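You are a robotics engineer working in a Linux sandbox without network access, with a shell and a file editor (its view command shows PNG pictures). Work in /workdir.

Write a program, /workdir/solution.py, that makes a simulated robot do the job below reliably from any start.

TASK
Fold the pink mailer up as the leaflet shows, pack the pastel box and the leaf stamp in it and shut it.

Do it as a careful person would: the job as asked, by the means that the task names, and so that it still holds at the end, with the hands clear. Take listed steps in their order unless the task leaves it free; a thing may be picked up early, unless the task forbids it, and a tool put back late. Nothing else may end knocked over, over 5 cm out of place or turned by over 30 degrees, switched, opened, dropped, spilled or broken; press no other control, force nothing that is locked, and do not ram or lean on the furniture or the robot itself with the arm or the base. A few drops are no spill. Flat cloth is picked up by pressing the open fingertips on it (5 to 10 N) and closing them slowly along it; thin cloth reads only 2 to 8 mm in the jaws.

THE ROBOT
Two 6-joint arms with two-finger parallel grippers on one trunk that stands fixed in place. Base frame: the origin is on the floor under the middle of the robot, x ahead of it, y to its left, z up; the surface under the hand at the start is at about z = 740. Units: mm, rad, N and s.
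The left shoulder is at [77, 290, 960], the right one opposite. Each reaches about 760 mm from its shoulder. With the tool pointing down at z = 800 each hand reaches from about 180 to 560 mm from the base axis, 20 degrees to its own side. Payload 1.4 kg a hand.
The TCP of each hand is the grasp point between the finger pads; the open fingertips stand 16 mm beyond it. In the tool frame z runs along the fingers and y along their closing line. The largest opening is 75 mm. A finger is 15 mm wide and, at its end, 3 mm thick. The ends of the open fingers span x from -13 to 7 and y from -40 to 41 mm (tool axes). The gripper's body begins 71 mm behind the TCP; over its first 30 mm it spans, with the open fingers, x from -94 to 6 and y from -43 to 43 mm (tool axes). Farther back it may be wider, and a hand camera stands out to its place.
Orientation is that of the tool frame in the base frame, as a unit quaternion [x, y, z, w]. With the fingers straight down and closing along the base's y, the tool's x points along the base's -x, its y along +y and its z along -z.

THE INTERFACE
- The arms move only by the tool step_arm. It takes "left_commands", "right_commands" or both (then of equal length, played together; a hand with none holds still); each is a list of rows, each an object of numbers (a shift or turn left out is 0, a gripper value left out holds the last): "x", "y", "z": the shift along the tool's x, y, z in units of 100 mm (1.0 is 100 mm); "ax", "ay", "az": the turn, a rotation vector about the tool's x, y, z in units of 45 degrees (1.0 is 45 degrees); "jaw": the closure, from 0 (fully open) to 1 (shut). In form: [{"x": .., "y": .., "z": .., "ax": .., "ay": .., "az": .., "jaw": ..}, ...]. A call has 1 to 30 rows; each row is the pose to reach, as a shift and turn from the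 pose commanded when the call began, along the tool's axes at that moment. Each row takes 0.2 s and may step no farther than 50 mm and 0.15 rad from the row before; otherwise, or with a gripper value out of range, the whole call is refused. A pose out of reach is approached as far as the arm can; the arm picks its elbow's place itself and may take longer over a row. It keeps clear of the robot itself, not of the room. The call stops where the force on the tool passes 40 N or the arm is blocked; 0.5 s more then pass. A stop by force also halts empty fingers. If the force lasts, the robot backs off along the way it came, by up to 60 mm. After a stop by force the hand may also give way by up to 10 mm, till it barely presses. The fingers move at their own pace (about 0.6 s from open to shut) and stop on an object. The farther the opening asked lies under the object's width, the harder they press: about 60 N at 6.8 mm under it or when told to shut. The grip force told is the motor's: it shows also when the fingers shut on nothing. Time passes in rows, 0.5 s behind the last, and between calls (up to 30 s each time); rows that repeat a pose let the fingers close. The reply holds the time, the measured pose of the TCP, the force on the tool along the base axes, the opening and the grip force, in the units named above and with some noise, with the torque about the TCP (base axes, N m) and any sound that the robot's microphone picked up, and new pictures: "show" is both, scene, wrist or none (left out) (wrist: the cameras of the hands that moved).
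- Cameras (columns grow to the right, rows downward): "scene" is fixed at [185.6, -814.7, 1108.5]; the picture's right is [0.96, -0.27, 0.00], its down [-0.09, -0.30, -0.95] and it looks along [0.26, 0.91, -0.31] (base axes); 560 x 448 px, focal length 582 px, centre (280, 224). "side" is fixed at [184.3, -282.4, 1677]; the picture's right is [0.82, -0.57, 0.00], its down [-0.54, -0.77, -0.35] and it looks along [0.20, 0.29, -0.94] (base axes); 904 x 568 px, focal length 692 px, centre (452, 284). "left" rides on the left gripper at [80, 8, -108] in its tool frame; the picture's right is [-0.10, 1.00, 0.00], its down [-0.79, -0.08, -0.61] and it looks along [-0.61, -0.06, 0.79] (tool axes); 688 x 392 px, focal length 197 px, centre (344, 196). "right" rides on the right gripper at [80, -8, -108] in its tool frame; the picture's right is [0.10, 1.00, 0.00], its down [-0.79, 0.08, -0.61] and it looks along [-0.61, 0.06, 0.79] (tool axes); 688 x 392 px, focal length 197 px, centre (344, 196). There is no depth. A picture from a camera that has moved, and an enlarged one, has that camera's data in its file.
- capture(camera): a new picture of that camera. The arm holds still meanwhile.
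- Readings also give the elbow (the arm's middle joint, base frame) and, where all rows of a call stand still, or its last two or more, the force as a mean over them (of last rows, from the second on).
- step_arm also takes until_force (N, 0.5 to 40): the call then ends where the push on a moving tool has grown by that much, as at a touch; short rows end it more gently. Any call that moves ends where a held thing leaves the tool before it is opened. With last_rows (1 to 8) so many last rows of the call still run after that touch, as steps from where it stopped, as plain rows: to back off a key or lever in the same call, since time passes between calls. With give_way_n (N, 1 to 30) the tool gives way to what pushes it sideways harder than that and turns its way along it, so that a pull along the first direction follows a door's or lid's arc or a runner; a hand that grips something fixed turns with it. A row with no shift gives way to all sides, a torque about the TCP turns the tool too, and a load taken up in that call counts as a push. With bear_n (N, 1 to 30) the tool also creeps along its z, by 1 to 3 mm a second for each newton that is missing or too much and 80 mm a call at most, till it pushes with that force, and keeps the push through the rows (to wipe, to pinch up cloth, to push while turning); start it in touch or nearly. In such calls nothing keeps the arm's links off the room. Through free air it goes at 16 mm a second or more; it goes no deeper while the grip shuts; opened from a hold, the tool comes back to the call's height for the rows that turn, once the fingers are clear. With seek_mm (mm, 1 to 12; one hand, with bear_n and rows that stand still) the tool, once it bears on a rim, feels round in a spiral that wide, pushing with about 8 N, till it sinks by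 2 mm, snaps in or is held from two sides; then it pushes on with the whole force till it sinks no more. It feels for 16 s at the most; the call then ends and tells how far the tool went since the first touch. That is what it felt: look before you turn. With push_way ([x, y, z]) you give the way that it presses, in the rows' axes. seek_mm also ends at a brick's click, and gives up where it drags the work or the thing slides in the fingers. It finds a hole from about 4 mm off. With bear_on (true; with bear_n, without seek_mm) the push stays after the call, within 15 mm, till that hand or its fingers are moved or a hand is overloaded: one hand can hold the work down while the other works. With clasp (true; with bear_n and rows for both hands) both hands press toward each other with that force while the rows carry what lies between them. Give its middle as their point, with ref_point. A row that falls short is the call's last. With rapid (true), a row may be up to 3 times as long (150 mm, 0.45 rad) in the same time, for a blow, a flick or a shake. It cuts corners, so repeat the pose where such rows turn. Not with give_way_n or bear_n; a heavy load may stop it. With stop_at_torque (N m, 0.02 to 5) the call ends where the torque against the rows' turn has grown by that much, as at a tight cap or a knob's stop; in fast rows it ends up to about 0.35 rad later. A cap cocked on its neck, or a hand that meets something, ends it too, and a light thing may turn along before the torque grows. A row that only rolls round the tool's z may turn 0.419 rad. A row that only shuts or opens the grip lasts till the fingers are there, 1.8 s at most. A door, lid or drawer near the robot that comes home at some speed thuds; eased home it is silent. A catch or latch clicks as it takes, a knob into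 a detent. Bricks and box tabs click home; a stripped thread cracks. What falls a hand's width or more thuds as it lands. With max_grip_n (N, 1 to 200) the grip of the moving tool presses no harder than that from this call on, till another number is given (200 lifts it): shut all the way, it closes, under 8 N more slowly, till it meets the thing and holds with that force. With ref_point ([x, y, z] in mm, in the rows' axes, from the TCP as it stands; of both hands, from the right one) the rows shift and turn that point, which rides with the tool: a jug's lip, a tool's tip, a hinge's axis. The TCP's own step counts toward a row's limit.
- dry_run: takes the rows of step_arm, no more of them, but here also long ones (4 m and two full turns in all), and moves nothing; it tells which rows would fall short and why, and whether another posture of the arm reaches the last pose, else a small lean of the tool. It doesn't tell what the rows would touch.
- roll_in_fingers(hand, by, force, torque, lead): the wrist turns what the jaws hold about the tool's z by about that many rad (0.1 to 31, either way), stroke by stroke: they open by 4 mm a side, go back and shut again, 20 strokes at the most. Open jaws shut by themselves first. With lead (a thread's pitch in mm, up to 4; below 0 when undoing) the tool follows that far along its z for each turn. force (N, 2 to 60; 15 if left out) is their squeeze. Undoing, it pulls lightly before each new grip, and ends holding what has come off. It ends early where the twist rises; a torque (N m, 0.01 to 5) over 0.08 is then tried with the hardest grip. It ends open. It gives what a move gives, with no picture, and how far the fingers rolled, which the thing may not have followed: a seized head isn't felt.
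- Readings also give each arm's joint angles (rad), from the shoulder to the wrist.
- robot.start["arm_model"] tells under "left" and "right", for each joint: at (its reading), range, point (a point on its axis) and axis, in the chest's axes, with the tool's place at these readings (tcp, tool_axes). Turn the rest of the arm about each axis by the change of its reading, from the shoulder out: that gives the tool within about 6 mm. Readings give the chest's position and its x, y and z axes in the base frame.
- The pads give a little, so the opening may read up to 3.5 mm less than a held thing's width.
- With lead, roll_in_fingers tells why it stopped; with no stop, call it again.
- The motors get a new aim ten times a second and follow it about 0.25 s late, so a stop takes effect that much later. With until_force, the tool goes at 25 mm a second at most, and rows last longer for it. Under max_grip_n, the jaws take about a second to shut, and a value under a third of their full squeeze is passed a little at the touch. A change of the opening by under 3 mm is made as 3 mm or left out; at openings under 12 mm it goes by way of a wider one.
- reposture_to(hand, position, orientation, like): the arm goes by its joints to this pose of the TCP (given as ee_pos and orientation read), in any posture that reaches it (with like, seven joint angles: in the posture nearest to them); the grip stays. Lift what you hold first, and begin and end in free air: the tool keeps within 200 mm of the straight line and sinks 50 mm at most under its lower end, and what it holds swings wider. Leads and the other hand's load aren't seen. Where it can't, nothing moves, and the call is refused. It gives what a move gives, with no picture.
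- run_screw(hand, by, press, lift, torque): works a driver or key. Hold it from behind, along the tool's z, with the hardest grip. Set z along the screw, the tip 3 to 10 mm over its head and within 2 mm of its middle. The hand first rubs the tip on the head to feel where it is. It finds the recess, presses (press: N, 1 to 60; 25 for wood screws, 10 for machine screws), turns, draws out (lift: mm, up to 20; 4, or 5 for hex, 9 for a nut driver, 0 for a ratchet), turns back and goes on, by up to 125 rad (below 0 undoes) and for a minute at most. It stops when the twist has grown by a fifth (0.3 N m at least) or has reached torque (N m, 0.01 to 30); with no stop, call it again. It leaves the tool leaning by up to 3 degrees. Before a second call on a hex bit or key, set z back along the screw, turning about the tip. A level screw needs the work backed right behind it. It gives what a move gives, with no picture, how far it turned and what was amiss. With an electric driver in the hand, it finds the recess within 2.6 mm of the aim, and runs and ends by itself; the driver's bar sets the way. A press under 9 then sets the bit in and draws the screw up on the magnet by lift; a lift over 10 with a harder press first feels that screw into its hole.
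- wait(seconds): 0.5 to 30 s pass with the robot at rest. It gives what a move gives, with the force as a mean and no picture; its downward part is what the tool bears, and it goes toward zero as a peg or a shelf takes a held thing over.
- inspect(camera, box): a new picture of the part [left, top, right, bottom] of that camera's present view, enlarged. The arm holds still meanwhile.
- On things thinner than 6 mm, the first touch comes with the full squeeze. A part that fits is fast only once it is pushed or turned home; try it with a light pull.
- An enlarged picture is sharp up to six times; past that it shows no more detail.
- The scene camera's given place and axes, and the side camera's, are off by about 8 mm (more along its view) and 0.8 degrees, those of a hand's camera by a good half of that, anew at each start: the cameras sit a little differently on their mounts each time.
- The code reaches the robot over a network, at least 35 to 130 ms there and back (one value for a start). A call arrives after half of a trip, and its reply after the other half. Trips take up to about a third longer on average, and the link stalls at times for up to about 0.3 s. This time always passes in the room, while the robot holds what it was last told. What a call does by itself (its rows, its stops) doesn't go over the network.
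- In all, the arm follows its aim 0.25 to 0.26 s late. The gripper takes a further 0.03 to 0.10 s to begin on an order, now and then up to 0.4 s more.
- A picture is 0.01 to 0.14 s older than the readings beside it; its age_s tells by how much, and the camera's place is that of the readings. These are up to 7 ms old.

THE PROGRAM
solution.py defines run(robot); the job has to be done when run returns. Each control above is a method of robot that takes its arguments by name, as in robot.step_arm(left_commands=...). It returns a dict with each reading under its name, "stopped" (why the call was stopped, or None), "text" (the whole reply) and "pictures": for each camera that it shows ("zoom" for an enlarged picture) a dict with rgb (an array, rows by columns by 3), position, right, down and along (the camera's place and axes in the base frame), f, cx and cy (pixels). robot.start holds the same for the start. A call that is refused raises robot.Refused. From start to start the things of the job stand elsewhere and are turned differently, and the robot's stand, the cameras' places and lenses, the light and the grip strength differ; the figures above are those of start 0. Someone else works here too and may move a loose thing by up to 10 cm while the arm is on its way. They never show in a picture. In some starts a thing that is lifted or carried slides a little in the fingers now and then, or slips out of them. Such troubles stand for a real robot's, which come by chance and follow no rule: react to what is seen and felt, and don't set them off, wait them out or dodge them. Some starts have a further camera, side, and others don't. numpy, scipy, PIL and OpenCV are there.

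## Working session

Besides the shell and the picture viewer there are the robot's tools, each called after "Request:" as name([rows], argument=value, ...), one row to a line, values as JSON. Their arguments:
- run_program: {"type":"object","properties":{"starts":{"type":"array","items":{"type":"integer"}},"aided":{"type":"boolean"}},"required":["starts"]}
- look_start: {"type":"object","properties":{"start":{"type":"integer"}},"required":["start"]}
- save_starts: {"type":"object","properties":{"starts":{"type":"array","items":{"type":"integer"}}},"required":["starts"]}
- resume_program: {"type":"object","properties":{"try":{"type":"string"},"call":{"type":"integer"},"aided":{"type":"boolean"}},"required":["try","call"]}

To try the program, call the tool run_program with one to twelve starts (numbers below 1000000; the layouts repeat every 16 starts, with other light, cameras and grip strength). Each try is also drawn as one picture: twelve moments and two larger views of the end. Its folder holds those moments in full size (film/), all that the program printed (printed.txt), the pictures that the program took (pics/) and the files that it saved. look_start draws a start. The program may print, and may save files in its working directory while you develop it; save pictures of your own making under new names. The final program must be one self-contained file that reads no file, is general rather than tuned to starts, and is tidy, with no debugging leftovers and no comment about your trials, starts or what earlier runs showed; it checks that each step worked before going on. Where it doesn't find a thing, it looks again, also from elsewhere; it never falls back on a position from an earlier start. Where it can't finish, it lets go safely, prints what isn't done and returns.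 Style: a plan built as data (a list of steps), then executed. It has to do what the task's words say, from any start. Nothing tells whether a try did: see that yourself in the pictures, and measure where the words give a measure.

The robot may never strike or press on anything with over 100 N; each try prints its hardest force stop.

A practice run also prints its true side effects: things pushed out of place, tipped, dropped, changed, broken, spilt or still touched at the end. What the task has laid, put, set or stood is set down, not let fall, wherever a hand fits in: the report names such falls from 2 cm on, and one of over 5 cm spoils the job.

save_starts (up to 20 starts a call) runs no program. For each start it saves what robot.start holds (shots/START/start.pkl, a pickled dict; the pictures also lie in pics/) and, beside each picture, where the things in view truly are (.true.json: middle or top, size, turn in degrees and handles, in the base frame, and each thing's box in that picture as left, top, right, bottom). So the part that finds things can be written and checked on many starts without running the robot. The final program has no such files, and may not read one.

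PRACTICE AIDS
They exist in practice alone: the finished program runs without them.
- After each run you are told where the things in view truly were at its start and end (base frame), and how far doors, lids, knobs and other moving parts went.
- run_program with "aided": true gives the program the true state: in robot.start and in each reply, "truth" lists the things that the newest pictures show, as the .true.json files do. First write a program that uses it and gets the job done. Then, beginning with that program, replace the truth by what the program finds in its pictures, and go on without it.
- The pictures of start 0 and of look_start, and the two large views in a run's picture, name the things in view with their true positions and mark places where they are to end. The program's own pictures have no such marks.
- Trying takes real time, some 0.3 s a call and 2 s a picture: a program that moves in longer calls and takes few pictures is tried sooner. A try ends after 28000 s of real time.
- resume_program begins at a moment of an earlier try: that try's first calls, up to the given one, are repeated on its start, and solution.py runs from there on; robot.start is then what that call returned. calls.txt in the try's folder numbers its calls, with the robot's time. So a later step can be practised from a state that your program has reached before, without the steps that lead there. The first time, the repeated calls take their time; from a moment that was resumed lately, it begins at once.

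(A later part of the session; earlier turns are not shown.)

```bash
cd /workdir; ls runs/089_start180 runs/089_start180/film | head -70; sed -n 165,192p runs/089_start180/calls.txt | cut -c1-260; cat dev/z_dev.py
```

```text
runs/089_start180:
calls.txt
film
film.png
find_061l.pkl
find_061p.pkl
find_066p.pkl
find_086p.pkl
find_161l.pkl
find_161p.pkl
log.txt
look_061.pkl
look_064.pkl
look_090.pkl
look_100.pkl
look_161.pkl
look_164.pkl
look_182.pkl
look_200.pkl
look_218.pkl
look_236.pkl
look_254.pkl
look_272.pkl
pics
print_080p.pkl
printed.txt
solution.py
st_000_k0.pkl
st_064_k1.pkl
st_090_k1.pkl
st_100_k1.pkl
st_164_k2.pkl
st_182_k2.pkl
st_200_k2.pkl
st_218_k2.pkl
st_236_k2.pkl
st_254_k2.pkl

runs/089_start180/film:
00_0s.png
01_26s.png
02_76s.png
03_104s.png
04_129s.png
05_177s.png
06_209s.png
07_296s.png
08_335s.png
09_397s.png
10_528s.png
11_547s.png
165 301.1 s step_arm
166 305.1 s step_arm
167 305.8 s step_arm
168 306.7 s step_arm
169 307.4 s step_arm
170 308.3 s step_arm
171 310.1 s step_arm
172 312.5 s step_arm
173 315.1 s step_arm
174 317.9 s step_arm
175 319.1 s wait
176 322.6 s step_arm
177 324.1 s step_arm
178 330.2 s step_arm
179 334.4 s step_arm
180 334.5 s capture
181 334.6 s capture
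182 334.7 s capture
183 339.4 s step_arm
184 343.4 s step_arm
185 344.2 s step_arm
186 345.0 s step_arm
187 345.8 s step_arm
188 346.6 s step_arm
189 348.3 s step_arm
190 350.7 s step_arm
191 353.4 s step_arm
192 355.2 s step_arm


# ======== development harness ========
import pickle, time, os, sys, traceback, base64, zlib, io
from PIL import Image
np.set_printoptions(precision=1, suppress=True, linewidth=220)
LOG = open("log.txt", "w")
class D: n=0; truth={}; seen={}; job=None; k=0; off=None; last=None; things={}; pics=[]
T0=time.time()
def log(*w): print(f'[{D.n}]'+(f'{time.time()-T0:.0f}s' if w[0]=='STEP' else ''), *[round(x, 2) if isinstance(x, float) else x for x in w], file=LOG, flush=True)
def ints(x): return ','.join(f'{v:.0f}' for v in x).replace('-0','0')
def short(n): return {'front':'F','back':'B','lid':'L','tuck':'T'}.get(n) or n[0]+{'front ear':'fe','back ear':'be','outer wall':'o','wall top':'t','inner wall':'i','wing':'w'}[n.split(' ',1)[1]]
def absorb(r):
    for t in r.get('truth') or []:
        n=t['name']
        if 'now' in t and n.startswith('pink mailer '): D.truth[n[12:].replace('lid wing','wing').replace(' flap','').replace('front wall','front').replace('back wall','back')]=t['now']
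        elif n=='pink mailer': D.truth['M']=vec(*t['centre'][:2],(t['yaw']+180)%180-90,t['tilt'])
        elif n in SIZES: D.truth[n]=vec(*t['centre'],t['yaw']%180,t.get('tilt',0))
def changes():
    out=[]
    for k,v in D.truth.items():
        if isinstance(v,np.ndarray):
            if np.abs(v-D.seen.get(k,0)).max()>1.5: out.insert(0,k[0].upper()+ints(v)); D.seen[k]=v
        elif abs(v-D.seen.get(k,0))>1.5: out.append(f'{short(k)}={v:.0f}'); D.seen[k]=v
    return ' '.join(out)
def felt(self):
    give = np.array([strain(self.side, self.q, self.aim.point(), e) for e in np.eye(3)]).T
    return self.aim.push + np.linalg.lstsq(give / FRICTION[:, None], (self.lag() + self.trim) / FRICTION, rcond=None)[0]
Arm.felt=felt
_call=Rig.call
def call(self, control, **a):
    D.n+=1
    try: r=_call(self,control,**a)
    except Trouble as e: log('REFUSED',e); raise
    absorb(r)
    odd=[l for l in r.get('text','').split('\n') if not l.startswith(('t:','left_','right_','chest','truth')) and 'joints allow' not in l]
    odd=[l for l in odd if not l.startswith('stops so far')]
    if odd and control in ('step_arm','reposture_to','wait'): log('TEXT',' / '.join(odd)[:400])
    return r
Rig.call=call
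_move=Rig.move
def move(self,paths,*a,**k):
    f=sys._getframe(1)
    if f.f_code.co_name=='go': f=f.f_back
    try: return _move(self,paths,*a,**k)
    finally:
        b=D.job.box or Mailer((0,0,0)); w=[]
        for n in (SIDE if f.f_code.co_name in BOTH else paths):
            a=self.arms[n]; p,R=a.tip(); w+=['|',n[0].upper(),ints(b.local(p+R[:,1]*a.aim.finger*a.width/2)),'m',ints(self.miss(n)@b.axes),'f',ints(a.felt()@b.axes)]+([f'w{a.width:.1f}'] if a.width>0.5 else [])+([f'F{np.linalg.norm(a.force):.0f}'] if np.linalg.norm(a.force)>17 else [])
        c=changes()
        if c or f.f_code.co_name not in ('park','survey','stand_aside'): log(' ',f.f_code.co_name,f.f_lineno-f.f_code.co_firstlineno,c,*w)
        for cam in SNAP.get(f.f_code.co_name,()): snap(D.job,f.f_code.co_name+str(f.f_lineno-f.f_code.co_firstlineno)+cam[0],cam)
SNAP={}; BOTH=set(); FIRST=0
Rig.move=move
def plain(p):
    b=io.BytesIO(); Image.fromarray(p.rgb).save(b,'PNG')
    return dict(png=b.getvalue(),position=p.p,right=p.R[:,0],down=p.R[:,1],along=p.R[:,2],f=p.f,cx=p.c[0]+.5,cy=p.c[1]+.5,camera=p.camera,cast=D.job.casts[p.camera])
_fit=fit_mailer
def fit_mailer(pictures,box,choices,reach):
    t=time.time(); r=_fit(pictures,box,choices,reach); T=D.truth
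    pickle.dump(dict(pics=[plain(p) for p in pictures],box=(box.pose,box.folds),choices=choices,reach=reach,truth=dict(T),got=r and (r.pose,r.folds)),open(f'look_{D.n:03d}.pkl','wb'))
    if r is None: log('LOOK failed',reach); return r
    if 'M' in T: log('LOOK',ints(r.pose),'err',np.round(r.pose-T['M'][:3],1),*[f'{short(k)}={T[k]:.0f}{v-T[k]:+.0f}' for k,v in r.folds.items() if k in T and (abs(v-T[k])>3 or any(k in c[0] for c in choices))],f'{time.time()-t:.0f}s')
    else: log('LOOK',ints(r.pose),*[f'{short(k)}={v:.0f}' for k,v in r.folds.items() if any(k in c[0] for c in choices)])
    return r
_glance=Job.glance
def glance(self,name,states):
    pic=self.picture; got=[]
    self.picture=lambda c:got.append(pic(c)) or got[-1]
    try: r=_glance(self,name,states)
    finally: del self.picture
    pickle.dump(dict(pics=[plain(p) for p in got],box=(self.box.pose,self.box.folds),choices=[states],reach=0,truth=dict(D.truth)),open(f'glance_{D.n:03d}.pkl','wb'))
    log('GLANCE',*[f'{short(k)}={v:.0f} true {D.truth.get(k,0):.0f}' for k,v in r.items()]); return r
Job.glance=glance
_find=find_thing
_print=find_by_print
def find_by_print(picture,near,face):
    r=_print(picture,near,face); T=D.truth.get(near.name)
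    pickle.dump(dict(pics=[plain(picture)],name=near.name,z=near.z,near=near.pose,face=face,truth=T,got=r and r.pose),open(f'print_{D.n:03d}{near.name[0]}.pkl','wb'))
    log('FIND in',near.name,r and ints(r.pose),*(['err',np.round(r.pose[:2]-T[:2],1),round((r.pose[2]-T[3]+90)%180-90,1)] if r and T is not None else []))
    return r
def find_thing(name,pictures,near=None,reach=0.0):
    z=TABLE; r=_find(name,pictures,near,reach); T=D.truth.get(name)
    pickle.dump(dict(pics=[plain(p) for p in pictures],name=name,z=z,near=near,reach=reach,truth=T,got=r and r.pose),open(f'find_{D.n:03d}{name[0]}.pkl','wb'))
    log('FIND',name,r and ints(r.pose),*(['err',np.round(r.pose[:2]-T[:2],1),round((r.pose[2]-T[3]+90)%180-90,1)] if r and T is not None else []))
    return r
_arms=fit_arms
def fit_arms(arms,pose,views,rays,touches):
    r=_arms(arms,pose,views,rays,touches); log('CAL',r[0],'rays',len(rays),'views',len(views),'misfit',np.percentile(r[1],[50,85,100])); return r
def save(job,tag):
    d=dict(job.__dict__); d['rig']={k:v for k,v in job.rig.__dict__.items() if k not in ('robot','reply','arms')}
    d['arms']={n:dict(a.__dict__,aim=astuple(a.aim)) for n,a in job.arms.items()}
    d['box']=job.box and (job.box.pose,job.box.folds); d['things']={n:t and (t.pose,t.z) for n,t in job.things.items()}
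    pickle.dump((d,D.n,D.k,D.truth),open(f'st_{D.n:03d}_{tag}.pkl','wb'))
def load(robot,blob):
    d,D.n,D.k,D.truth=pickle.loads(zlib.decompress(base64.b64decode(blob)))
    job=Job.__new__(Job); job.__dict__.update(d); job.rig=Rig.__new__(Rig); job.rig.__dict__.update(d['rig']); job.rig.robot=robot
    job.arms=job.rig.arms={n:Arm(n) for n in SIDE}
    for n,a in d['arms'].items(): job.arms[n].__dict__.update(a,aim=Aim(*a['aim']))
    job.box=d['box'] and Mailer(*d['box']); job.things={n:t and Thing(n,*t) for n,t in d['things'].items()}
    return job
_out=carry_out
def carry_out(job,step): return _out(job,wrapped(step))
def wrapped(step):
    def do(job):
        save(job,f'k{D.k}'); log('STEP',D.k,step.what)
        try: step.do(job)
        except Trouble as e: log('TROUBLE',e); raise
    return Step(**(step.__dict__|{'do':do}))
def snap(job,tag,camera='scene',half=170,at=(0,0,50)):
    if camera=='scene' and job.scene:
        P=job.picture('scene'); c=job.box.at(*at); x,y=P.project(c); q=half*P.f/np.linalg.norm(c-P.p); H,W=P.light.shape
        im=job.rig.call('inspect',camera='scene',box=[int(max(0,x-q)),int(max(0,y-q*H/W)),int(min(W,x+q)),int(min(H,y+q*H/W))])['pictures']['zoom']['rgb']
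    elif camera in SIDE: im=job.rig.call('inspect',camera=camera,box=[204,70,484,280])['pictures']['zoom']['rgb']
    else: im=job.picture(camera).rgb
    Image.fromarray(im).save(f's{D.n:03d}_{tag}.jpg',quality=92)
def run(robot):
    job=D.job=load(robot,RESUME) if RESUME else Job(robot)
    absorb(robot.start); changes(); t0=time.time(); D.k=FIRST or D.k
    if not hasattr(job,'flattened'): job.flattened=None
    if not hasattr(job,'set_down'): job.set_down=set()
    if not hasattr(job,'latched'): job.latched={n[:-4] for n in job.reached if n.endswith(' tab')}
    try:
        for D.k in range(D.k,min(STOP+1,len(PLAN))):
            if not carry_out(job,PLAN[D.k]): raise Trouble('not done')
        D.k+=1; save(job,f'k{D.k}'); log('END ok',f'{time.time()-t0:.0f}s')
    except Trouble as e:
        log('END FAILED',D.k,e)
        with suppress(Trouble): job.recover(); job.park()
    except Exception: log('END CRASH',traceback.format_exc()[-900:])
    log('FINAL',*[f'{short(k)}={v:.0f}' if not isinstance(v,np.ndarray) else k[0].upper()+ints(v) for k,v in D.truth.items()])
```

```bash
cd /workdir; cat dev/h_job.py dev/k_plan.py
```

```text
# ----------------------------------------------------------------------------------------------
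# The job's state, and looking
# ----------------------------------------------------------------------------------------------
class Job:
    """The robot, and what it has seen and heard of its work so far."""

    def __init__(self, robot):
        self.rig = Rig(robot)
        self.arms = self.rig.arms
        self.casts = {name: colour_cast(data["rgb"]) for name, data in robot.start["pictures"].items()}
        self.scene = None       # the scene camera's true place and axes
        self.box = None
        self.table = None       # map of the free table top
        self.things = {}
        self.faces = {}         # by thing: the print on its top
        self.set_down = set()   # the things that a hand has set down, and not lost on the way
        self.latched = set()    # the side walls whose tabs have clicked
        self.flattened = None   # the side strip that was just unfolded for a new try
        self.way_back = {}      # by hand: how to put down what it carries, or to get out of the mailer

    def go(self, name, *aims, **options):
        return self.rig.move({name: list(aims)}, **options)

    def picture(self, camera):
        """A new picture, with the camera's calibrated pose."""
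        picture = Picture(self.rig.call("capture", camera=camera)["pictures"][camera], self.casts[camera], camera)
        if camera in self.arms:
            arm, (place, axes) = self.arms[camera], LENS[camera]
            arm.q = inverse(arm.side, picture.p - picture.R @ axes.T @ place, picture.R @ axes.T)
            picture.joints = arm.q, arm.way.copy()
            picture.p, picture.R = arm.lens_at(*picture.joints, arm.errors)
        elif self.scene:
            picture.p, picture.R = self.scene
        return picture

    def check(self, name, within, otherwise):
        """Make sure that a hand has got to its aim."""
        if np.linalg.norm(self.rig.miss(name)) > within:
            raise Trouble(otherwise)

    def glance(self, name, states):
        """Which of some folds the mailer has, as a hand sees it from where it is."""
        picture = self.picture(name)
        return min(states, key=lambda folds: mismatch([picture], self.box.folded(folds)))

    def let_go(self, name):
        """End a hand's push and its squeeze."""
        arm = self.arms[name]
        if arm.aim.shut or arm.width > arm.aim.gap + 4:
            self.go(name, Aim(push=ZERO, finger=0), Aim(gap=min(arm.width + 22, 75), shut=False),
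                    hold=2, speed=10, max_grip_n=200)
        elif arm.aim.push.any():
            self.go(name, Aim(push=ZERO, finger=0), Aim(arm.aim.middle() - 8 * unit(arm.aim.push)), speed=10)

    def in_turn(self, names):
        """The order in which hands move off: a working one, one that holds, one that stands aside."""
        return sorted(names, key=lambda n: (self.arms[n].aim.p[2] > TABLE + 230, np.linalg.norm(self.arms[n].aim.push)))

    def park(self, *names, shift=ZERO):
        """Draw the hands out along their fingers and bring them to where they see the mailer."""
        x, y = np.clip(self.box.pose[:2], (340, -60), (460, 60)) if self.box else (380, 0)
        for name in self.in_turn(names or SIDE):
            s, arm = SIDE[name], self.arms[name]
            place, R = vec(x - 25, y + s * 200, TABLE + 130) + shift * (1, s, 1), attitude(0, 8, -s * 25)
            if np.linalg.norm(arm.aim.p - place) < 20 and np.allclose(arm.aim.R, R, atol=0.05):
                continue
            self.let_go(name)
            p, back = arm.aim.middle(), -arm.aim.R[:, 2]
            clear = p + back * np.clip((TABLE + 100 - p[2]) / max(back[2], 0.3), 0, 140)
            self.go(name, Aim(clear, finger=0), Aim(place + (clear - place) * (0, 0, 0.5)), Aim(place, R, 0.0),
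                    max_grip_n=200)

    def recover(self):
        """After a step was cut short: put down what the hands carry, and draw them clear."""
        for name in self.in_turn(SIDE):
            arm = self.arms[name]
            for upright in (0, 0, 0.6, 1):
                self.rig.anchor(name)
                path = self.way_back.pop(name, [])
                if arm.aim.shut and arm.width < 30:      # it has lost its load
                    path = [Aim(aim.p + 25 * UP) for aim in path if aim.p[2] > TABLE + 70]
                with suppress(Trouble):
                    if upright:     # it cannot be drawn back as it leans
                        self.let_go(name)
                        path = [Aim(arm.aim.p + 25 * UP, rot(upright * np.cross(UP, arm.aim.R[:, 2])) @ arm.aim.R)]
                    if path:
                        self.go(name, *path, speed=15)
                    self.park(name)
                    break
            self.rig.anchor(name)

    def look(self, expected=None, choices=()):
        """Find how the mailer stands and is folded now, if need be from other places."""
        choices = [[*options, {name: self.box.folds[name] for name in options[0]}] for options in choices]
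        for reach, shift in ((25, ZERO), (120, ZERO), (120, vec(-30, 40, 70)), (160, vec(20, -30, 130))):
            self.park(shift=shift)
            pictures = [self.picture(camera) for camera in (*SIDE, *["scene"] * bool(self.scene))]
            box = fit_mailer(pictures, self.box.folded(expected or {}), choices, reach)
            if box:
                self.box = box
                return
        raise Trouble("the mailer is not to be made out")


# ----------------------------------------------------------------------------------------------
# Calibration
# ----------------------------------------------------------------------------------------------
# Looks at the flat blank for the left hand (mirrored for the right one):
# fingertips ahead of, beside and above the blank's middle; roll, tilt ahead, tilt inwards.
SURVEY = [(60, 90, 150, 0, 0, 0), (20, 30, 110, -45, 20, 10), (-10, -10, 130, -90, 5, 25),
          (-20, 60, 70, -100, -10, 5), (30, 20, 120, -125, 15, 10), (90, 30, 80, -20, 25, 30),
          (100, 90, 140, 35, 15, 10), (60, 130, 70, 10, -10, 20), (0, 70, 190, -60, 0, 30)]


def stand_aside(job, *names):
    job.rig.move({n: Aim(vec(300, SIDE[n] * 330, 980), attitude(-SIDE[n] * 30, 15), 0.0, ZERO, 0, False)
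                  for n in names}, speed=40)


def survey(job, name, pose):
    """A hand's pictures of the blank from many sides. Learns the joints' friction on the way."""
    arm, s, pictures, lags = job.arms[name], SIDE[name], [], []
    for ahead, beside, above, roll, forth, inwards in SURVEY:
        R = attitude(s * roll, forth, -s * inwards)
        p = vec(max(pose[0] + ahead, 300), s * max(s * pose[1] + beside, -90), TABLE + above)
        while arm.room(p, R) < 0.08:
            p += 0.1 * (vec(330, s * 170, p[2]) - p)
            R = R @ rot(0.05 * rotvec(R.T @ attitude(-s * 40, 10, -s * 10)))
        job.go(name, Aim(p, R), speed=40)
        pictures.append(job.picture(name))
        lags.append((arm.way.copy(), arm.lag()))
    arm.learn_friction(*map(np.array, zip(*lags)))
    stand_aside(job, name)
    return pictures


def touch_blank(job, name, box):
    """Where the hand's camera sees its fingertips, and a picture taken as they rest on the card."""
    arm, s = job.arms[name], SIDE[name]
    R = attitude(-s * 45, 8, -s * 8)
    spot = max((box.at(u, s * v, 0) for u in (-25, 0, 25, 80) for v in (0, 40, 110)),
               key=lambda p: min(arm.room(p, R), 0.3, (p[0] - 220) / 200) - 0.001 * np.linalg.norm(p - box.origin))
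    job.go(name, Aim(spot + 90 * UP, R), Aim(spot + 25 * UP))
    data = job.rig.call("inspect", camera=name, box=[290, 150, 400, 215])["pictures"]["zoom"]
    ray = fingertip_ray(Picture(data, job.casts[name], name), name)
    job.go(name, Aim(spot - 9 * UP), speed=6)
    picture = job.picture(name)
    job.go(name, Aim(spot + 90 * UP))
    stand_aside(job, name)
    return ray, picture


def calibrate(job):
    """Learn where the hands and the cameras truly are, from the known outline of the flat blank."""
    job.scene = job.box = job.table = None
    for name in SIDE:
        job.rig.anchor(name)
    stand_aside(job, *SIDE)
    pose, share = find_blank([job.picture(camera) for camera in (*SIDE, "scene")])
    if share < 0.2:
        raise Trouble("no flat mailer is in sight")

    def views_of(pictures):
        seen = [(p, camera_on_blank(p, pose)) for p in pictures]
        return [(p.camera, *p.joints, *view) for p, view in seen if view]

    pictures = [p for name in SIDE for p in survey(job, name, pose)]
    views = views_of(pictures)
    if min(sum(view[0] == name for view in views) for name in SIDE) < 5:
        raise Trouble("too few clear views of the flat mailer")
    pose = fit_arms(job.arms, pose, views, {}, [])[0]
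    touched = {name: touch_blank(job, name, Mailer(pose)) for name in SIDE}
    pose, misfit = fit_arms(job.arms, pose, views + views_of([p for _, p in touched.values()]),
                            {name: ray for name, (ray, _) in touched.items() if ray is not None},
                            [(name, *p.joints) for name, (_, p) in touched.items()])
    scene = camera_on_blank(job.picture("scene"), pose)
    job.box = Mailer(pose)
    job.look()
    if np.percentile(misfit, 85) > 2.5 or np.abs(job.box.pose - pose).max() > 4:
        raise Trouble("the views of the flat mailer disagree")
    origin, axes = placed(pose)
    job.scene = scene and (origin + axes @ scene[0], axes @ scene[1])
    for p in pictures:
        p.p, p.R = job.arms[p.camera].lens_at(*p.joints, job.arms[p.camera].errors)
    job.things = {name: find_thing(name, pictures[::2]) for name in SIZES}
    job.table = free_table(pictures, [(OUTLINE, pose)] + [(t.outline, t.pose) for t in job.things.values() if t])


def calibrated(job):
    return job.table is not None


# ----------------------------------------------------------------------------------------------
# The plan
# ----------------------------------------------------------------------------------------------
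@dataclass
class Step:
    what: str
    do: object              # does it, given the job
    done: object            # tells whether it is done, given the job
    expected: dict = None   # the folds that it should leave
    choices: tuple = ()     # the folds that it may leave instead
    needs: tuple = ()       # steps that are done before each try, unless they hold already
    tries: int = 3


def folded(least, *hinges):
    return lambda job: all(job.box.folds[hinge] >= least for hinge in hinges)


ROOM = Step("make room", make_room, has_room)
SLIDE = Step("square the flat mailer up", slide_blank, partial(stands_right, within=(7, 20, 6)), needs=(ROOM,), tries=4)
DRAG = Step("draw the mailer to its workplace", drag_mailer,
            lambda job: stands_right(job) or job.box.folds["lid"] >= TUCKED, choices=(between("front", 40, 90),))


def ears_step(name):
    ears = [f"{name} {wall} ear" for wall in ("front", "back")]
    return Step(f"fold the {name} ears in", partial(fold_ears, name=name), folded(75, *ears), dict.fromkeys(ears, 87),
                (*[between(ear, -20, 100, 8) for ear in ears], between("front", 70, 90), between("back", 70, 90)),
                (DRAG,))


def side_step(name):
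    hinges = [f"{name} {part}" for part in STRIP]
    states = [dict(zip(hinges, angles)) for angles in (
        (0, 0, 0), (7, 0, 0), (14, 1, 1), (25, 5, 5), (18, 18, 4), (18, 18, 18), (30, 25, 15), (45, 5, 5), (45, 20, 10),
        (45, 40, 10), (45, 40, 35), (45, 50, 60), (55, 55, 57), (90, 77, 94), (90, 78, 102), (90, 91, 89))]
    choices = (states, between("front", 70, 90), between("back", 70, 90))
    flatten = Step(f"flatten the {name} side strip", partial(flatten_strip, name=name), partial(is_open, name=name),
                   states[5], choices, (DRAG, ROOM), tries=2)
    return Step(f"roll the {name} side wall over its ears", partial(fold_side, name=name),
                lambda job: name in job.latched and job.box.folds[hinges[0]] >= STANDING, states[-1],
                choices, (flatten, DRAG, ROOM), tries=5)


def wing_step(name):
    return Step(f"fold the {name} wing", partial(fold_wing, name=name), folded(85, name + " wing"),
                {name + " wing": 95}, (between(name + " wing", -15, 105, 15), between("lid", -20, 20)), (DRAG,))


PLAN = [
    Step("calibrate on the flat mailer", calibrate, calibrated),
    Step("calibrate at the workplace", calibrate, calibrated, needs=(ROOM, SLIDE)),
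    Step("raise the front wall", raise_front, folded(55, "front"), {"front": 65}, (between("front", 0, 90),),
         (replace(SLIDE, done=partial(stands_right, within=(20, 30, 12))),), tries=6),
    Step("raise the back wall", raise_back, folded(33, "back"), {"back": 43},
         (between("back", 0, 60), between("front", 10, 90)), (ROOM, DRAG)),
    Step("set the back wall upright", set_back, folded(78, "back"), {"back": 88},
         (between("back", 30, 100), between("lid", -10, 30), *[between(f"{name} back ear", -30, 0) for name in SIDE]),
         (DRAG,)),
    Step("set the front wall upright", set_front, folded(78, "front"), {"front": 86},
         (between("front", 30, 100), between("back", 70, 100),
          *[between(f"{name} front ear", -20, 0) for name in SIDE]), (DRAG,)),
    ears_step("right"),
    ears_step("left"),
    Step("square the front and back walls", square_walls, folded(80, "front", "back"), {"front": 88, "back": 88},
         (between("front", 70, 90), between("back", 70, 90)), (DRAG,), tries=2),
    side_step("left"),
    side_step("right"),
    wing_step("left"),
    wing_step("right"),
    Step("fold the tuck flap", fold_tuck, folded(56, "tuck"), {"tuck": 70, "lid": -24},
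         (between("lid", -40, 10), between("tuck", 0, 90, 15)), (DRAG,)),
    *[Step(f"pack the {what}", partial(pack, what=what), partial(packed, what=what), needs=(ROOM, DRAG), tries=5)
      for what in SIZES],
    Step("shut the lid", shut_lid, is_shut, {"lid": 91, "tuck": 88},
         (between("lid", -30, 90), between("tuck", 60, 105, 15)), (DRAG,)),
]


def attempt(job, step, action):
    """The result of an action, or None if it was cut short."""
    try:
        return action(job)
    except Trouble as trouble:
        print(f"{step.what}: {trouble}")
        job.recover()


def carry_out(job, step):
    """Do a step, look at the result, and try again while it isn't done. Tells whether it is."""
    for _ in range(step.tries):
        for need in step.needs:
            if calibrated(job) and not need.done(job):
                carry_out(job, need)
        attempt(job, step, step.do)
        if calibrated(job):
            attempt(job, step, Job.park)
            job.look(step.expected, step.choices)
        if attempt(job, step, step.done):
            return True
    return False


def run(robot):
    job = Job(robot)
    for k, step in enumerate(PLAN):
        try:
            if not carry_out(job, step):
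                raise Trouble(f"it was not possible to {step.what}")
        except Exception as trouble:
            print(f"Stopped: {trouble}. Not done: " + "; ".join(later.what for later in PLAN[k:]) + ".")
            job.recover()
            return
    print("The mailer is folded, packed and shut.")
```

```bash
cd /workdir; sed -n 140,460p dev/j_fold.py
```

```text
    job.go("right", *away)
    job.go("left", *lifted(45, 30, 15, 0), Aim(push=-8 * UP), speed=10)
    job.way_back.clear()
    job.go("left", *[swung(held, b.at(FRONT, 0, CARD / 2), axis, a) for a in (20, 35, 44)], speed=6, hold=12)
    job.go("left", swung(held, b.at(FRONT, 0, CARD / 2), axis, -20), speed=8)


def set_back(job):
    """Reach under the lid, and push the back wall over as far as its ears let it go."""
    b = job.box
    table = table_of((45, 70, 85, 100, 112, 122, 145), (155, 155, 150, 115, 70, 46, 44), (22, 12, 7, 6, 6, 5, 3),
                     (8, 0, -5, -5, 0, 0, 0), (66, 62, 58, 52, 46, 42, 30), (0.5, 1, 1.2, 1.6, 2.5, 4, 4))

    def at(angle, share=1.0, out=0):
        along, under, ahead, tilt, force = table(angle)
        return pushing(b.folded({"back": angle}), "back", BACK + along - out / 4, -45 - out, under,
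                       b.turned(0, ahead + out / 10, tilt), force * share)

    def low(angle, force, out=0):
        return pushing(b.folded({"back": angle}), "back", BACK + 46, -45 - out, 6, b.turned(0, -5, 45), force)
    first = min(b.folds["back"], 45)
    hold_strip(job, "left")
    job.go("right", at(first, 0, 125), at(first, 0), speed=20)
    job.go("right", *[at(angle) for angle in (58, 70, 85, 100, 112, 122, 132)], speed=10)
    job.go("right", Aim(at(145).p, at(145).R, push=b.way(-4, 0, -13)), speed=4)
    job.rig.wait(9)
    job.go("right", at(135), at(122, 0.6), low(100, 1), low(85, 0), low(68, 0), low(68, 0, 130), speed=14)


def set_front(job):
    """Push the front wall over as far as its ears let it go."""
    b = job.box
    table = table_of((40, 90, 120, 145), (6, 3, 3, 3), (12, 10, 16, 20), (0, 3, 4, 4))

    def at(angle, share=1.0):
        under, ahead, force = table(angle)
        return pushing(b.folded({"front": angle}), "front", FRONT - 44, -50, under,
                       b.turned(90, ahead, 18), force * share)
    first = at(min(b.folds["front"] - 15, 40), 0)
    hold_strip(job, "left")
    job.go("right", Aim(first.p + b.way(-10, -30, 80), first.R), first, speed=25)
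    job.go("right", *[at(angle) for angle in (60, 75, 90, 110, 130)], speed=8)
    job.go("right", Aim(at(145).p, at(145).R, push=b.way(6, 0, -17)), speed=4)
    job.rig.wait(9)
    job.go("right", at(135), at(120, 0.6), at(100, 0.2), at(85, 0), at(65, 0), speed=14)


def fold_ears(job, name):
    """Sweep the two ears of one side round, nearly flat against their walls."""
    b, s = job.box, SIDE[name]
    angles = (-20, -10, 15, 55, 90, 125, 155)
    tables = {
        "back": table_of(angles, (10, 10, 10, 15, 45, 65, 78), (1, -7, -6, 12, 20, 20, 25),
                         (42, 42, 42, 46, 40, 32, 24)),
        "front": table_of(angles, (60, 60, 60, 60, 60, 70, 78), (28, 27, 26, 18, 10, 0, -8),
                          (15, 17, 20, 30, 33, 28, 22))}
    hold_strip(job, OTHER[name])
    for wall, u in (("back", BACK + 13), ("front", FRONT - 13)):
        ear = f"{name} {wall} ear"

        def at(angle, force=1.3):
            roll, ahead, tilt = tables[wall](angle)
            return pushing(b.folded({ear: angle}), ear, u, s * 123, 5, b.turned(s * roll, ahead, -s * tilt), force)
        if b.folds[ear] < 75:
            first, last = at(min(b.folds[ear], 0) - 20, 0), at(75, 0)
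            wide = first.p + b.way(math.copysign(11, u), s * 4, 2)
            job.go(name, Aim(wide + b.way(-15, s * 65, 50), first.R, 0), Aim(wide + b.way(0, s * 35, 5)), Aim(wide))
            job.go(name, *[at(angle) for angle in (-10, 15, 35, 55, 75, 90, 110, 125, 140, 155)], speed=8, hold=12)
            job.go(name, at(125, 0), at(100, 0), last, Aim(last.p + b.way(0, s * 70, 60)), speed=14)


def square_walls(job):
    """Push the front and back walls upright again, so that the ears lie low enough to be covered."""
    b = job.box

    def front(angle, force):
        return pushing(b.folded({"front": angle}), "front", FRONT - 45, 65, 4, b.turned(70, 8, -25), force)

    def back(angle, force, out=0):
        return pushing(b.folded({"back": angle}), "back", BACK + 50, 55 + out, 6, b.turned(0, -5, -45), force)
    hold_strip(job, "right")
    job.go("left", Aim(back(60, 0, 120).p + 40 * UP, back(60, 0).R), back(60, 0, 70), back(60, 0), speed=20)
    job.go("left", back(78, 1), back(94, 4), speed=6, hold=10)
    job.go("left", back(80, 0), back(62, 0), back(62, 0, 80), Aim(b.at(0, 190, 100)), speed=20)
    first = front(50, 0)
    job.go("left", Aim(first.p + b.way(0, 90, 50), first.R), Aim(first.p + b.way(0, 40, 0)), first, speed=20)
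    job.go("left", front(75, 1), front(94, 4), speed=6, hold=10)
    job.go("left", front(80, 0), first, Aim(first.p + b.way(0, 110, 50)), speed=20)


def lift_strip(job, name):
    """Raise a flat side strip by the friction of one pad on its edge, so that it stays off the table."""
    b, s, outer, wall = job.box, SIDE[name], name + " outer wall", name + " inner wall"
    R = b.turned(0, 6, -s * 12)

    def edge(angle, out=0, force=4):
        m = b.folded({outer: angle, name + " wall top": 0, wall: 0})
        return Aim(m.at(-24, s * (STRIP_END + out), 1, wall), push=m.way(0, -s * force, min(angle / 5, 1), wall))
    p = edge(0, 10).p
    job.go(name, Aim(p + 80 * UP, R, 60, finger=s))
    for down, inwards in ((3, 6), (2, 8), (5, 9), (3, 10)):
        job.go(name, Aim(p + 10 * UP))
        job.go(name, Aim(p - UP, push=-(down + 1) * UP), speed=5)
        job.go(name, Aim(edge(0).p - UP, push=edge(0, 0, inwards).push - down * UP), speed=3, hold=2)
        job.go(name, *[edge(angle) for angle in (5, 15, 28, 42)], speed=5, hold=12)
        job.go(name, edge(25, 0, 1), edge(15, 20, 0), speed=10)
        if job.glance(name, between(outer, 0, 24, 2))[outer] > 7:
            return
    raise Trouble("the side strip stays on the table")


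def rolling(box, name, outer, rolled, u, along, under, R, force):
    """Fingertips on a side strip whose inner wall is rolled by that angle from its outer wall."""
    top = np.interp(rolled, (0, 30, 60, 90, 120, 160, 180), (0, 15, 42, 65, 78, 79, 75))
    m = box.folded({name + " outer wall": outer, name + " wall top": top, name + " inner wall": rolled - top})
    return pushing(m, name + " inner wall", u, SIDE[name] * (INNER + along), under, R, force)


def bend_strip(job, name, soft):
    """Reach under a raised side strip, stand its outer wall up and bend its inner wall level. Creases
    that are soft from earlier folding are pushed close by, or the outer wall would stay down."""
    b, s = job.box, SIDE[name]

    def at(outer, rolled, along, tilt, force=1.0, under=2.5):
        return rolling(b, name, outer, rolled, -18 if soft else -16, along, under, b.turned(0, 20, -s * tilt), force)
    first = at(0, 0, 85, 52, 0, -8)
    job.go(name, Aim(first.p + 20 * UP, first.R, 0, ZERO, 0), first, at(0, 0, 48, 52, 0, -8), speed=10)
    if soft:
        job.go(name, at(25, 10, 45, 52), at(45, 10, 25, 52), at(65, 5, 0, 50), at(90, 0, -16, 48, 4), speed=8)
        job.go(name, at(90, 12, 2, 46, 4), at(90, 40, 7, 46, 5), at(90, 66, 10, 46, 6),
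               replace(at(90, 88, 12, 46), push=b.way(0, -s * 2, -7)), speed=4, hold=3)
    else:
        job.go(name, at(25, 10, 45, 52), at(50, 15, 42, 50), at(75, 15, 36, 45), at(89, 25, 30, 45, 1.5),
               at(89, 58, 25, 42, 2.5), at(90, 88, 22, 40, 4), speed=8)
    job.check(name, 15, "the side strip has not bent over")


def flatten_strip(job, name):
    """Hook a side strip that has sprung back, and press it flat till its creases have lost their set."""
    b, s, far = job.box, SIDE[name], OTHER[name]

    def at(v, height, tilt, outwards=0, down=0):
        return Aim(b.at(-12, s * v, height), b.turned(0, 30, s * tilt), 0, b.way(0, s * outwards, -down), 0)
    if far in job.latched:
        hold_rim(job, far, u=-5)
    else:
        hold_strip(job, far)
    job.go(name, at(170, 155, -5), at(35, 145, 12), at(35, 54, 18))
    job.go(name, at(60, 60, 18, 1), at(76, 67, 18, 2), at(100, 65, 15, 2), at(140, 45, 8, 2, 1), at(172, 22, 0, 1, 2),
           at(190, 5, -8, 0, 7), speed=8)
    job.rig.wait(15)
    job.flattened = name
    job.go(name, at(200, 30, -8), at(215, 70, -10), speed=12)


def is_open(job, name):
    """Whether a side strip lies straight enough to be folded from the start, or stands already."""
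    outer, top, inner = (job.box.folds[f"{name} {part}"] for part in STRIP)
    return outer >= STANDING or outer + top + inner < 80


def roll_wall(job, name, soft):
    """The far hand takes the inner wall over and rolls it down, against the near hand outside."""
    b, s, far = job.box, SIDE[name], OTHER[name]

    def at(angle, along=48, force=2.4, u=-6):
        return rolling(b, name, 90, angle, u, along, 2.5, b.turned(s * 8, 32, s * 30), force)
    first, held = at(88, 50, 0, -10), at(105, 49, 2, -10)
    if soft:
        first, held = at(70, 28, 0, -2), replace(at(100, 24, u=-2), push=b.way(0, -s * 1.3, -4))
    job.go(far, Aim(push=ZERO), Aim(job.arms[far].aim.p + b.way(-15, -s * 9, 55)),
           Aim(b.at(-22, -s * 40, 100), first.R, 0), Aim(first.p + 15 * UP))
    job.go(far, first, held, speed=5)
    job.go(name, Aim(push=ZERO, finger=0), Aim(b.at(-14, s * (80 if soft else 64), 76)),
           Aim(b.at(-14, s * 100, 78), b.turned(0, 20, -s * 48), 0), Aim(b.at(-10, s * 100, 50)),
           Aim(b.at(-8, s * 92, 45), push=b.way(0, -s * (2.5 if soft else 1.5), 0)), speed=11 if soft else 8)
    job.check(name, 11, "the side wall has sprung back")
    job.way_back[far] = [Aim(gap=0, finger=0), Aim(b.at(-22, s * 12, 50)), Aim(b.at(-25, -s * 40, 100))]
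    job.go(far, at(122), at(140), *[replace(at(angle, 46), gap=22, finger=s) for angle in (145, 156)], speed=6)
    job.check(far, 14, "the inner wall has not come down")


def seat_wall(job, name):
    """The far hand stands one finger on the floor and opens, which pushes the inner wall home against
    the near hand. That one then presses the wall's top till the tab clicks into its slot."""
    b, s, far = job.box, SIDE[name], OTHER[name]
    top, foot, clicks = b.at(-32, s * 77, RIM_HEIGHT), b.at(1, s * 43, 5.5), job.rig.clicks

    def spread(gap):
        job.go(far, *[Aim(foot, gap=g) for g in np.arange(gap, job.arms[far].aim.gap, -3.5)[::-1] for _ in range(2)],
               speed=3, hold=1, max_grip_n=36)

    def squeeze(force, down):
        job.rig.move({far: Aim(push=b.way(0, s * force, -down)), name: Aim(push=b.way(0, -s * force, 0))}, speed=4)
    job.go(far, Aim(foot + 3 * UP, finger=-s), Aim(foot, push=b.way(0, s, -6)), Aim(push=-16 * UP), speed=4, hold=1)
    job.go(name, Aim(b.at(-6, s * 92, 28)), speed=6)
    squeeze(11, 16)
    spread(50)
    squeeze(0, 19)
    job.go(name, Aim(b.at(-12, s * 101, 50)), Aim(b.at(-24, s * 100, 75)),
           Aim(top + 7 * UP, b.turned(0, 11, -s * 58)), speed=10)
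    for gap, beside in ((55, 0), (60, 3), (None, -2)):
        job.go(name, Aim(top + b.way(0, s * beside, 0), push=-4 * UP), Aim(push=-25 * UP), speed=3, hold=2)
        job.go(far, Aim(gap=job.arms[far].width - 7), speed=3, hold=5, max_grip_n=3)
        if job.rig.clicks > clicks or not gap:
            break
        job.go(name, Aim(push=ZERO), Aim(top + 8 * UP), speed=10)
        spread(gap)
    job.go(far, Aim(foot, gap=12), Aim(push=ZERO), *job.way_back.pop(far), speed=15, max_grip_n=200)


def fold_side(job, name):
    clicks, folds = job.rig.clicks, [job.box.folds[f"{name} {part}"] for part in STRIP]
    soft, job.flattened = job.flattened == name, None
    try:
        if folds[0] < STANDING:
            hold_floor(job, OTHER[name])
            if sum(folds) < 15:
                lift_strip(job, name)
            bend_strip(job, name, soft)
        roll_wall(job, name, soft)
        seat_wall(job, name)
    finally:
        if job.rig.clicks > clicks:
            job.latched.add(name)


def fold_wing(job, name):
    """Sweep a wing round, nearly flat against the lid, which gives way a little meanwhile."""
    b, s, wing = job.box, SIDE[name], name + " wing"
    table = table_of((-25, 15, 55, 90, 125, 170), (0, 6, 8, 4, -1, -4), (117, 117, 118, 117, 116, 115),
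                     (8, 6, 4, 4, 4, 4), (28, 28, 28, 30, 40, 58), (18, 20, 22, 25, 34, 42), (66, 63, 60, 56, 48, 36))

    def at(angle, force=2.3):
        give, v, under, roll, ahead, tilt = table(angle)
        m = b.folded({wing: angle, "lid": b.folds["lid"] + give * min(force, 1)})
        return pushing(m, wing, 152, s * v, under, b.turned(s * roll, ahead, -s * tilt), force)
    grip_front(job, OTHER[name], push=8)
    first, last = at(-25, 0), at(75, 0)
    job.go(name, Aim(first.p + b.way(0, s * 70, 30), first.R, 0), first)
    job.go(name, *[at(angle) for angle in (-5, 15, 35, 55, 75, 90, 110, 125, 140, 155, 168)], speed=8, hold=14)
    job.go(name, at(140, 0), at(120, 0), at(100, 0), last, Aim(last.p + b.way(0, s * 70, 30)), speed=14)


def fold_tuck(job):
    """Take the tuck flap by its faces and curl it over, swinging the lid back to make room. The
    spring that is left in its crease will hold the lid shut."""
    b, slant = job.box, 40 * DEG

    def at(lid, tuck, along=24):
        m = b.folded({"lid": lid, "tuck": tuck})
        z, y = m.way(-math.cos(slant), math.sin(slant), 0, "tuck"), m.way(0, 0, 1, "tuck")
        return Aim(m.at(TUCK + along, -10, CARD / 2, "tuck"), np.c_[np.cross(y, z), y, z])
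    grip_front(job, "left", push=8)
    now = b.folds["lid"], b.folds["tuck"]
    job.go("right", Aim(b.at(20, -170, 240), at(*now).R, 44), at(*now, 75), at(*now))
    job.go("right", Aim(gap=CARD, shut=True), hold=4, max_grip_n=40)
    if not 1 < job.arms["right"].width < 7:
        raise Trouble("the tuck flap is not in the fingers")
    curl = [(-13, 17), (-25, 35), (-35, 52), (-45, 70), (-53, 87), (-60, 105), (-63, 120), (-65, 132)]
    job.go("right", *[at(lid, tuck) for lid, tuck in curl if tuck > now[1]], speed=10)
    job.rig.wait(4)
    job.go("right", at(-58, 112), at(-45, 90), at(-30, 76), at(-15, 71), speed=12)
    job.go("right", Aim(gap=36, shut=False), Aim(), at(-15, 71, 85), Aim(b.at(-40, -160, 200), b.turned(-20, 15, 30)),
           speed=25, max_grip_n=200)


def shut_lid(job):
    """One finger brings the lid down; the other bends the tuck flap in behind the front wall."""
    b, v = job.box, 35

    def axes(angle):
        return b.axes @ ry(-angle * DEG) @ attitude(90, 0, 12)

    def behind(lid, angle, back, force=1.6, gap=75, v=v):
        m, under = b.folded({"lid": lid}), 0.5 + max(0, back * math.sin((angle - lid) * DEG))
        return Aim(m.at(TUCK - back, v, -under, "lid"), axes(angle), gap, m.way(0, 0, force, "lid"), -1)

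    def pinch(lid, tuck, back, down):
        m = b.folded({"lid": lid, "tuck": tuck})
        p = m.at(TUCK - back, v, -0.5, "lid")
        span = (p - m.at(TUCK + down, v, -0.5, "tuck")) @ b.axes
        push = m.way(0, 0, 2.3, "lid") + m.way(0, 0, np.clip((tuck - b.folds["tuck"]) / 3, 0, 4), "tuck")
        return Aim(p, axes(math.degrees(math.atan2(span[2], span[0]))), np.linalg.norm(span), push, -1)
    hold_rim(job, "left")
    lid = b.folds["lid"]
    first = behind(lid - 5, 16, 22, 0, v=-v) if lid < TUCKED else behind(lid - 8, 15, 24, 0, 55)
    job.go("right", Aim(first.p + b.way(0, -110, 62), first.R, first.gap, finger=-1), Aim(first.p + 62 * UP), speed=25)
    job.go("right", first, speed=12)
    if lid < TUCKED:
        job.go("right", *[behind(lid, angle, 22, v=across) for lid, angle, across in
                          np.linspace((lid, 16, -v), (15, 8, v), 4)[1:]], speed=8)
        job.go("right", behind(30, 4, 20), behind(47, -2, 18), pinch(47, b.folds["tuck"] - 4, 20, 34), speed=6, hold=2)
        job.go("right", pinch(47, 95, 22, 31), pinch(47, 110, 23, 30), pinch(47, 122, 24, 30), speed=4, hold=1)
        job.go("right", pinch(58, 118, 24, 30), pinch(66, 112, 24, 29), pinch(72, 107, 24, 28), speed=4, hold=1)
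        job.go("right", Aim(job.arms["right"].aim.p - 0.7 * job.rig.miss("right")), speed=3, hold=2)    # it trails
    job.go("right", behind(73, 25, 24, 3, 50), behind(82, 15, 24, 4, 55), behind(90, 8, 24, 6, 55), speed=4, hold=3)
    job.rig.wait(15)
    job.go("right", Aim(push=ZERO), Aim(b.at(-26, v, 110)), Aim(b.at(-40, -150, 130)), speed=20)


def lit_edge(picture, box, lid):
    """How much brighter it is above than below the lid's side edge, if the lid is at this angle."""
    m = box.folded({"back": 90, "lid": lid})
    edge = np.array([m.at(u, SIDE[picture.camera] * 78, 0, "lid") for u in range(145, 208, 3)])
    light = np.log(sample(picture.light, picture.project(edge + np.arange(-9, 7, 0.5)[:, None, None] * UP)) + 8)
    return np.percentile(light[6:] - light[:-6], 20, axis=1).max()


def is_shut(job):
    """Look from low at both sides: a lid that is ajar shows a slanting edge with shade under it."""
    b = job.box
    if b.folds["lid"] < TUCKED:
        return False
    job.rig.move({n: Aim(b.at(-25, s * 150, 70), b.turned(0, 0, -s * 62)) for n, s in SIDE.items()})
    pictures = [job.picture(name) for name in SIDE]
    job.park()
    level, slanting = (max(lit_edge(p, b, lid) for p in pictures for lid in lids) for lids in ([90], range(72, 85, 2)))
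    return slanting < 0.35 * level
```

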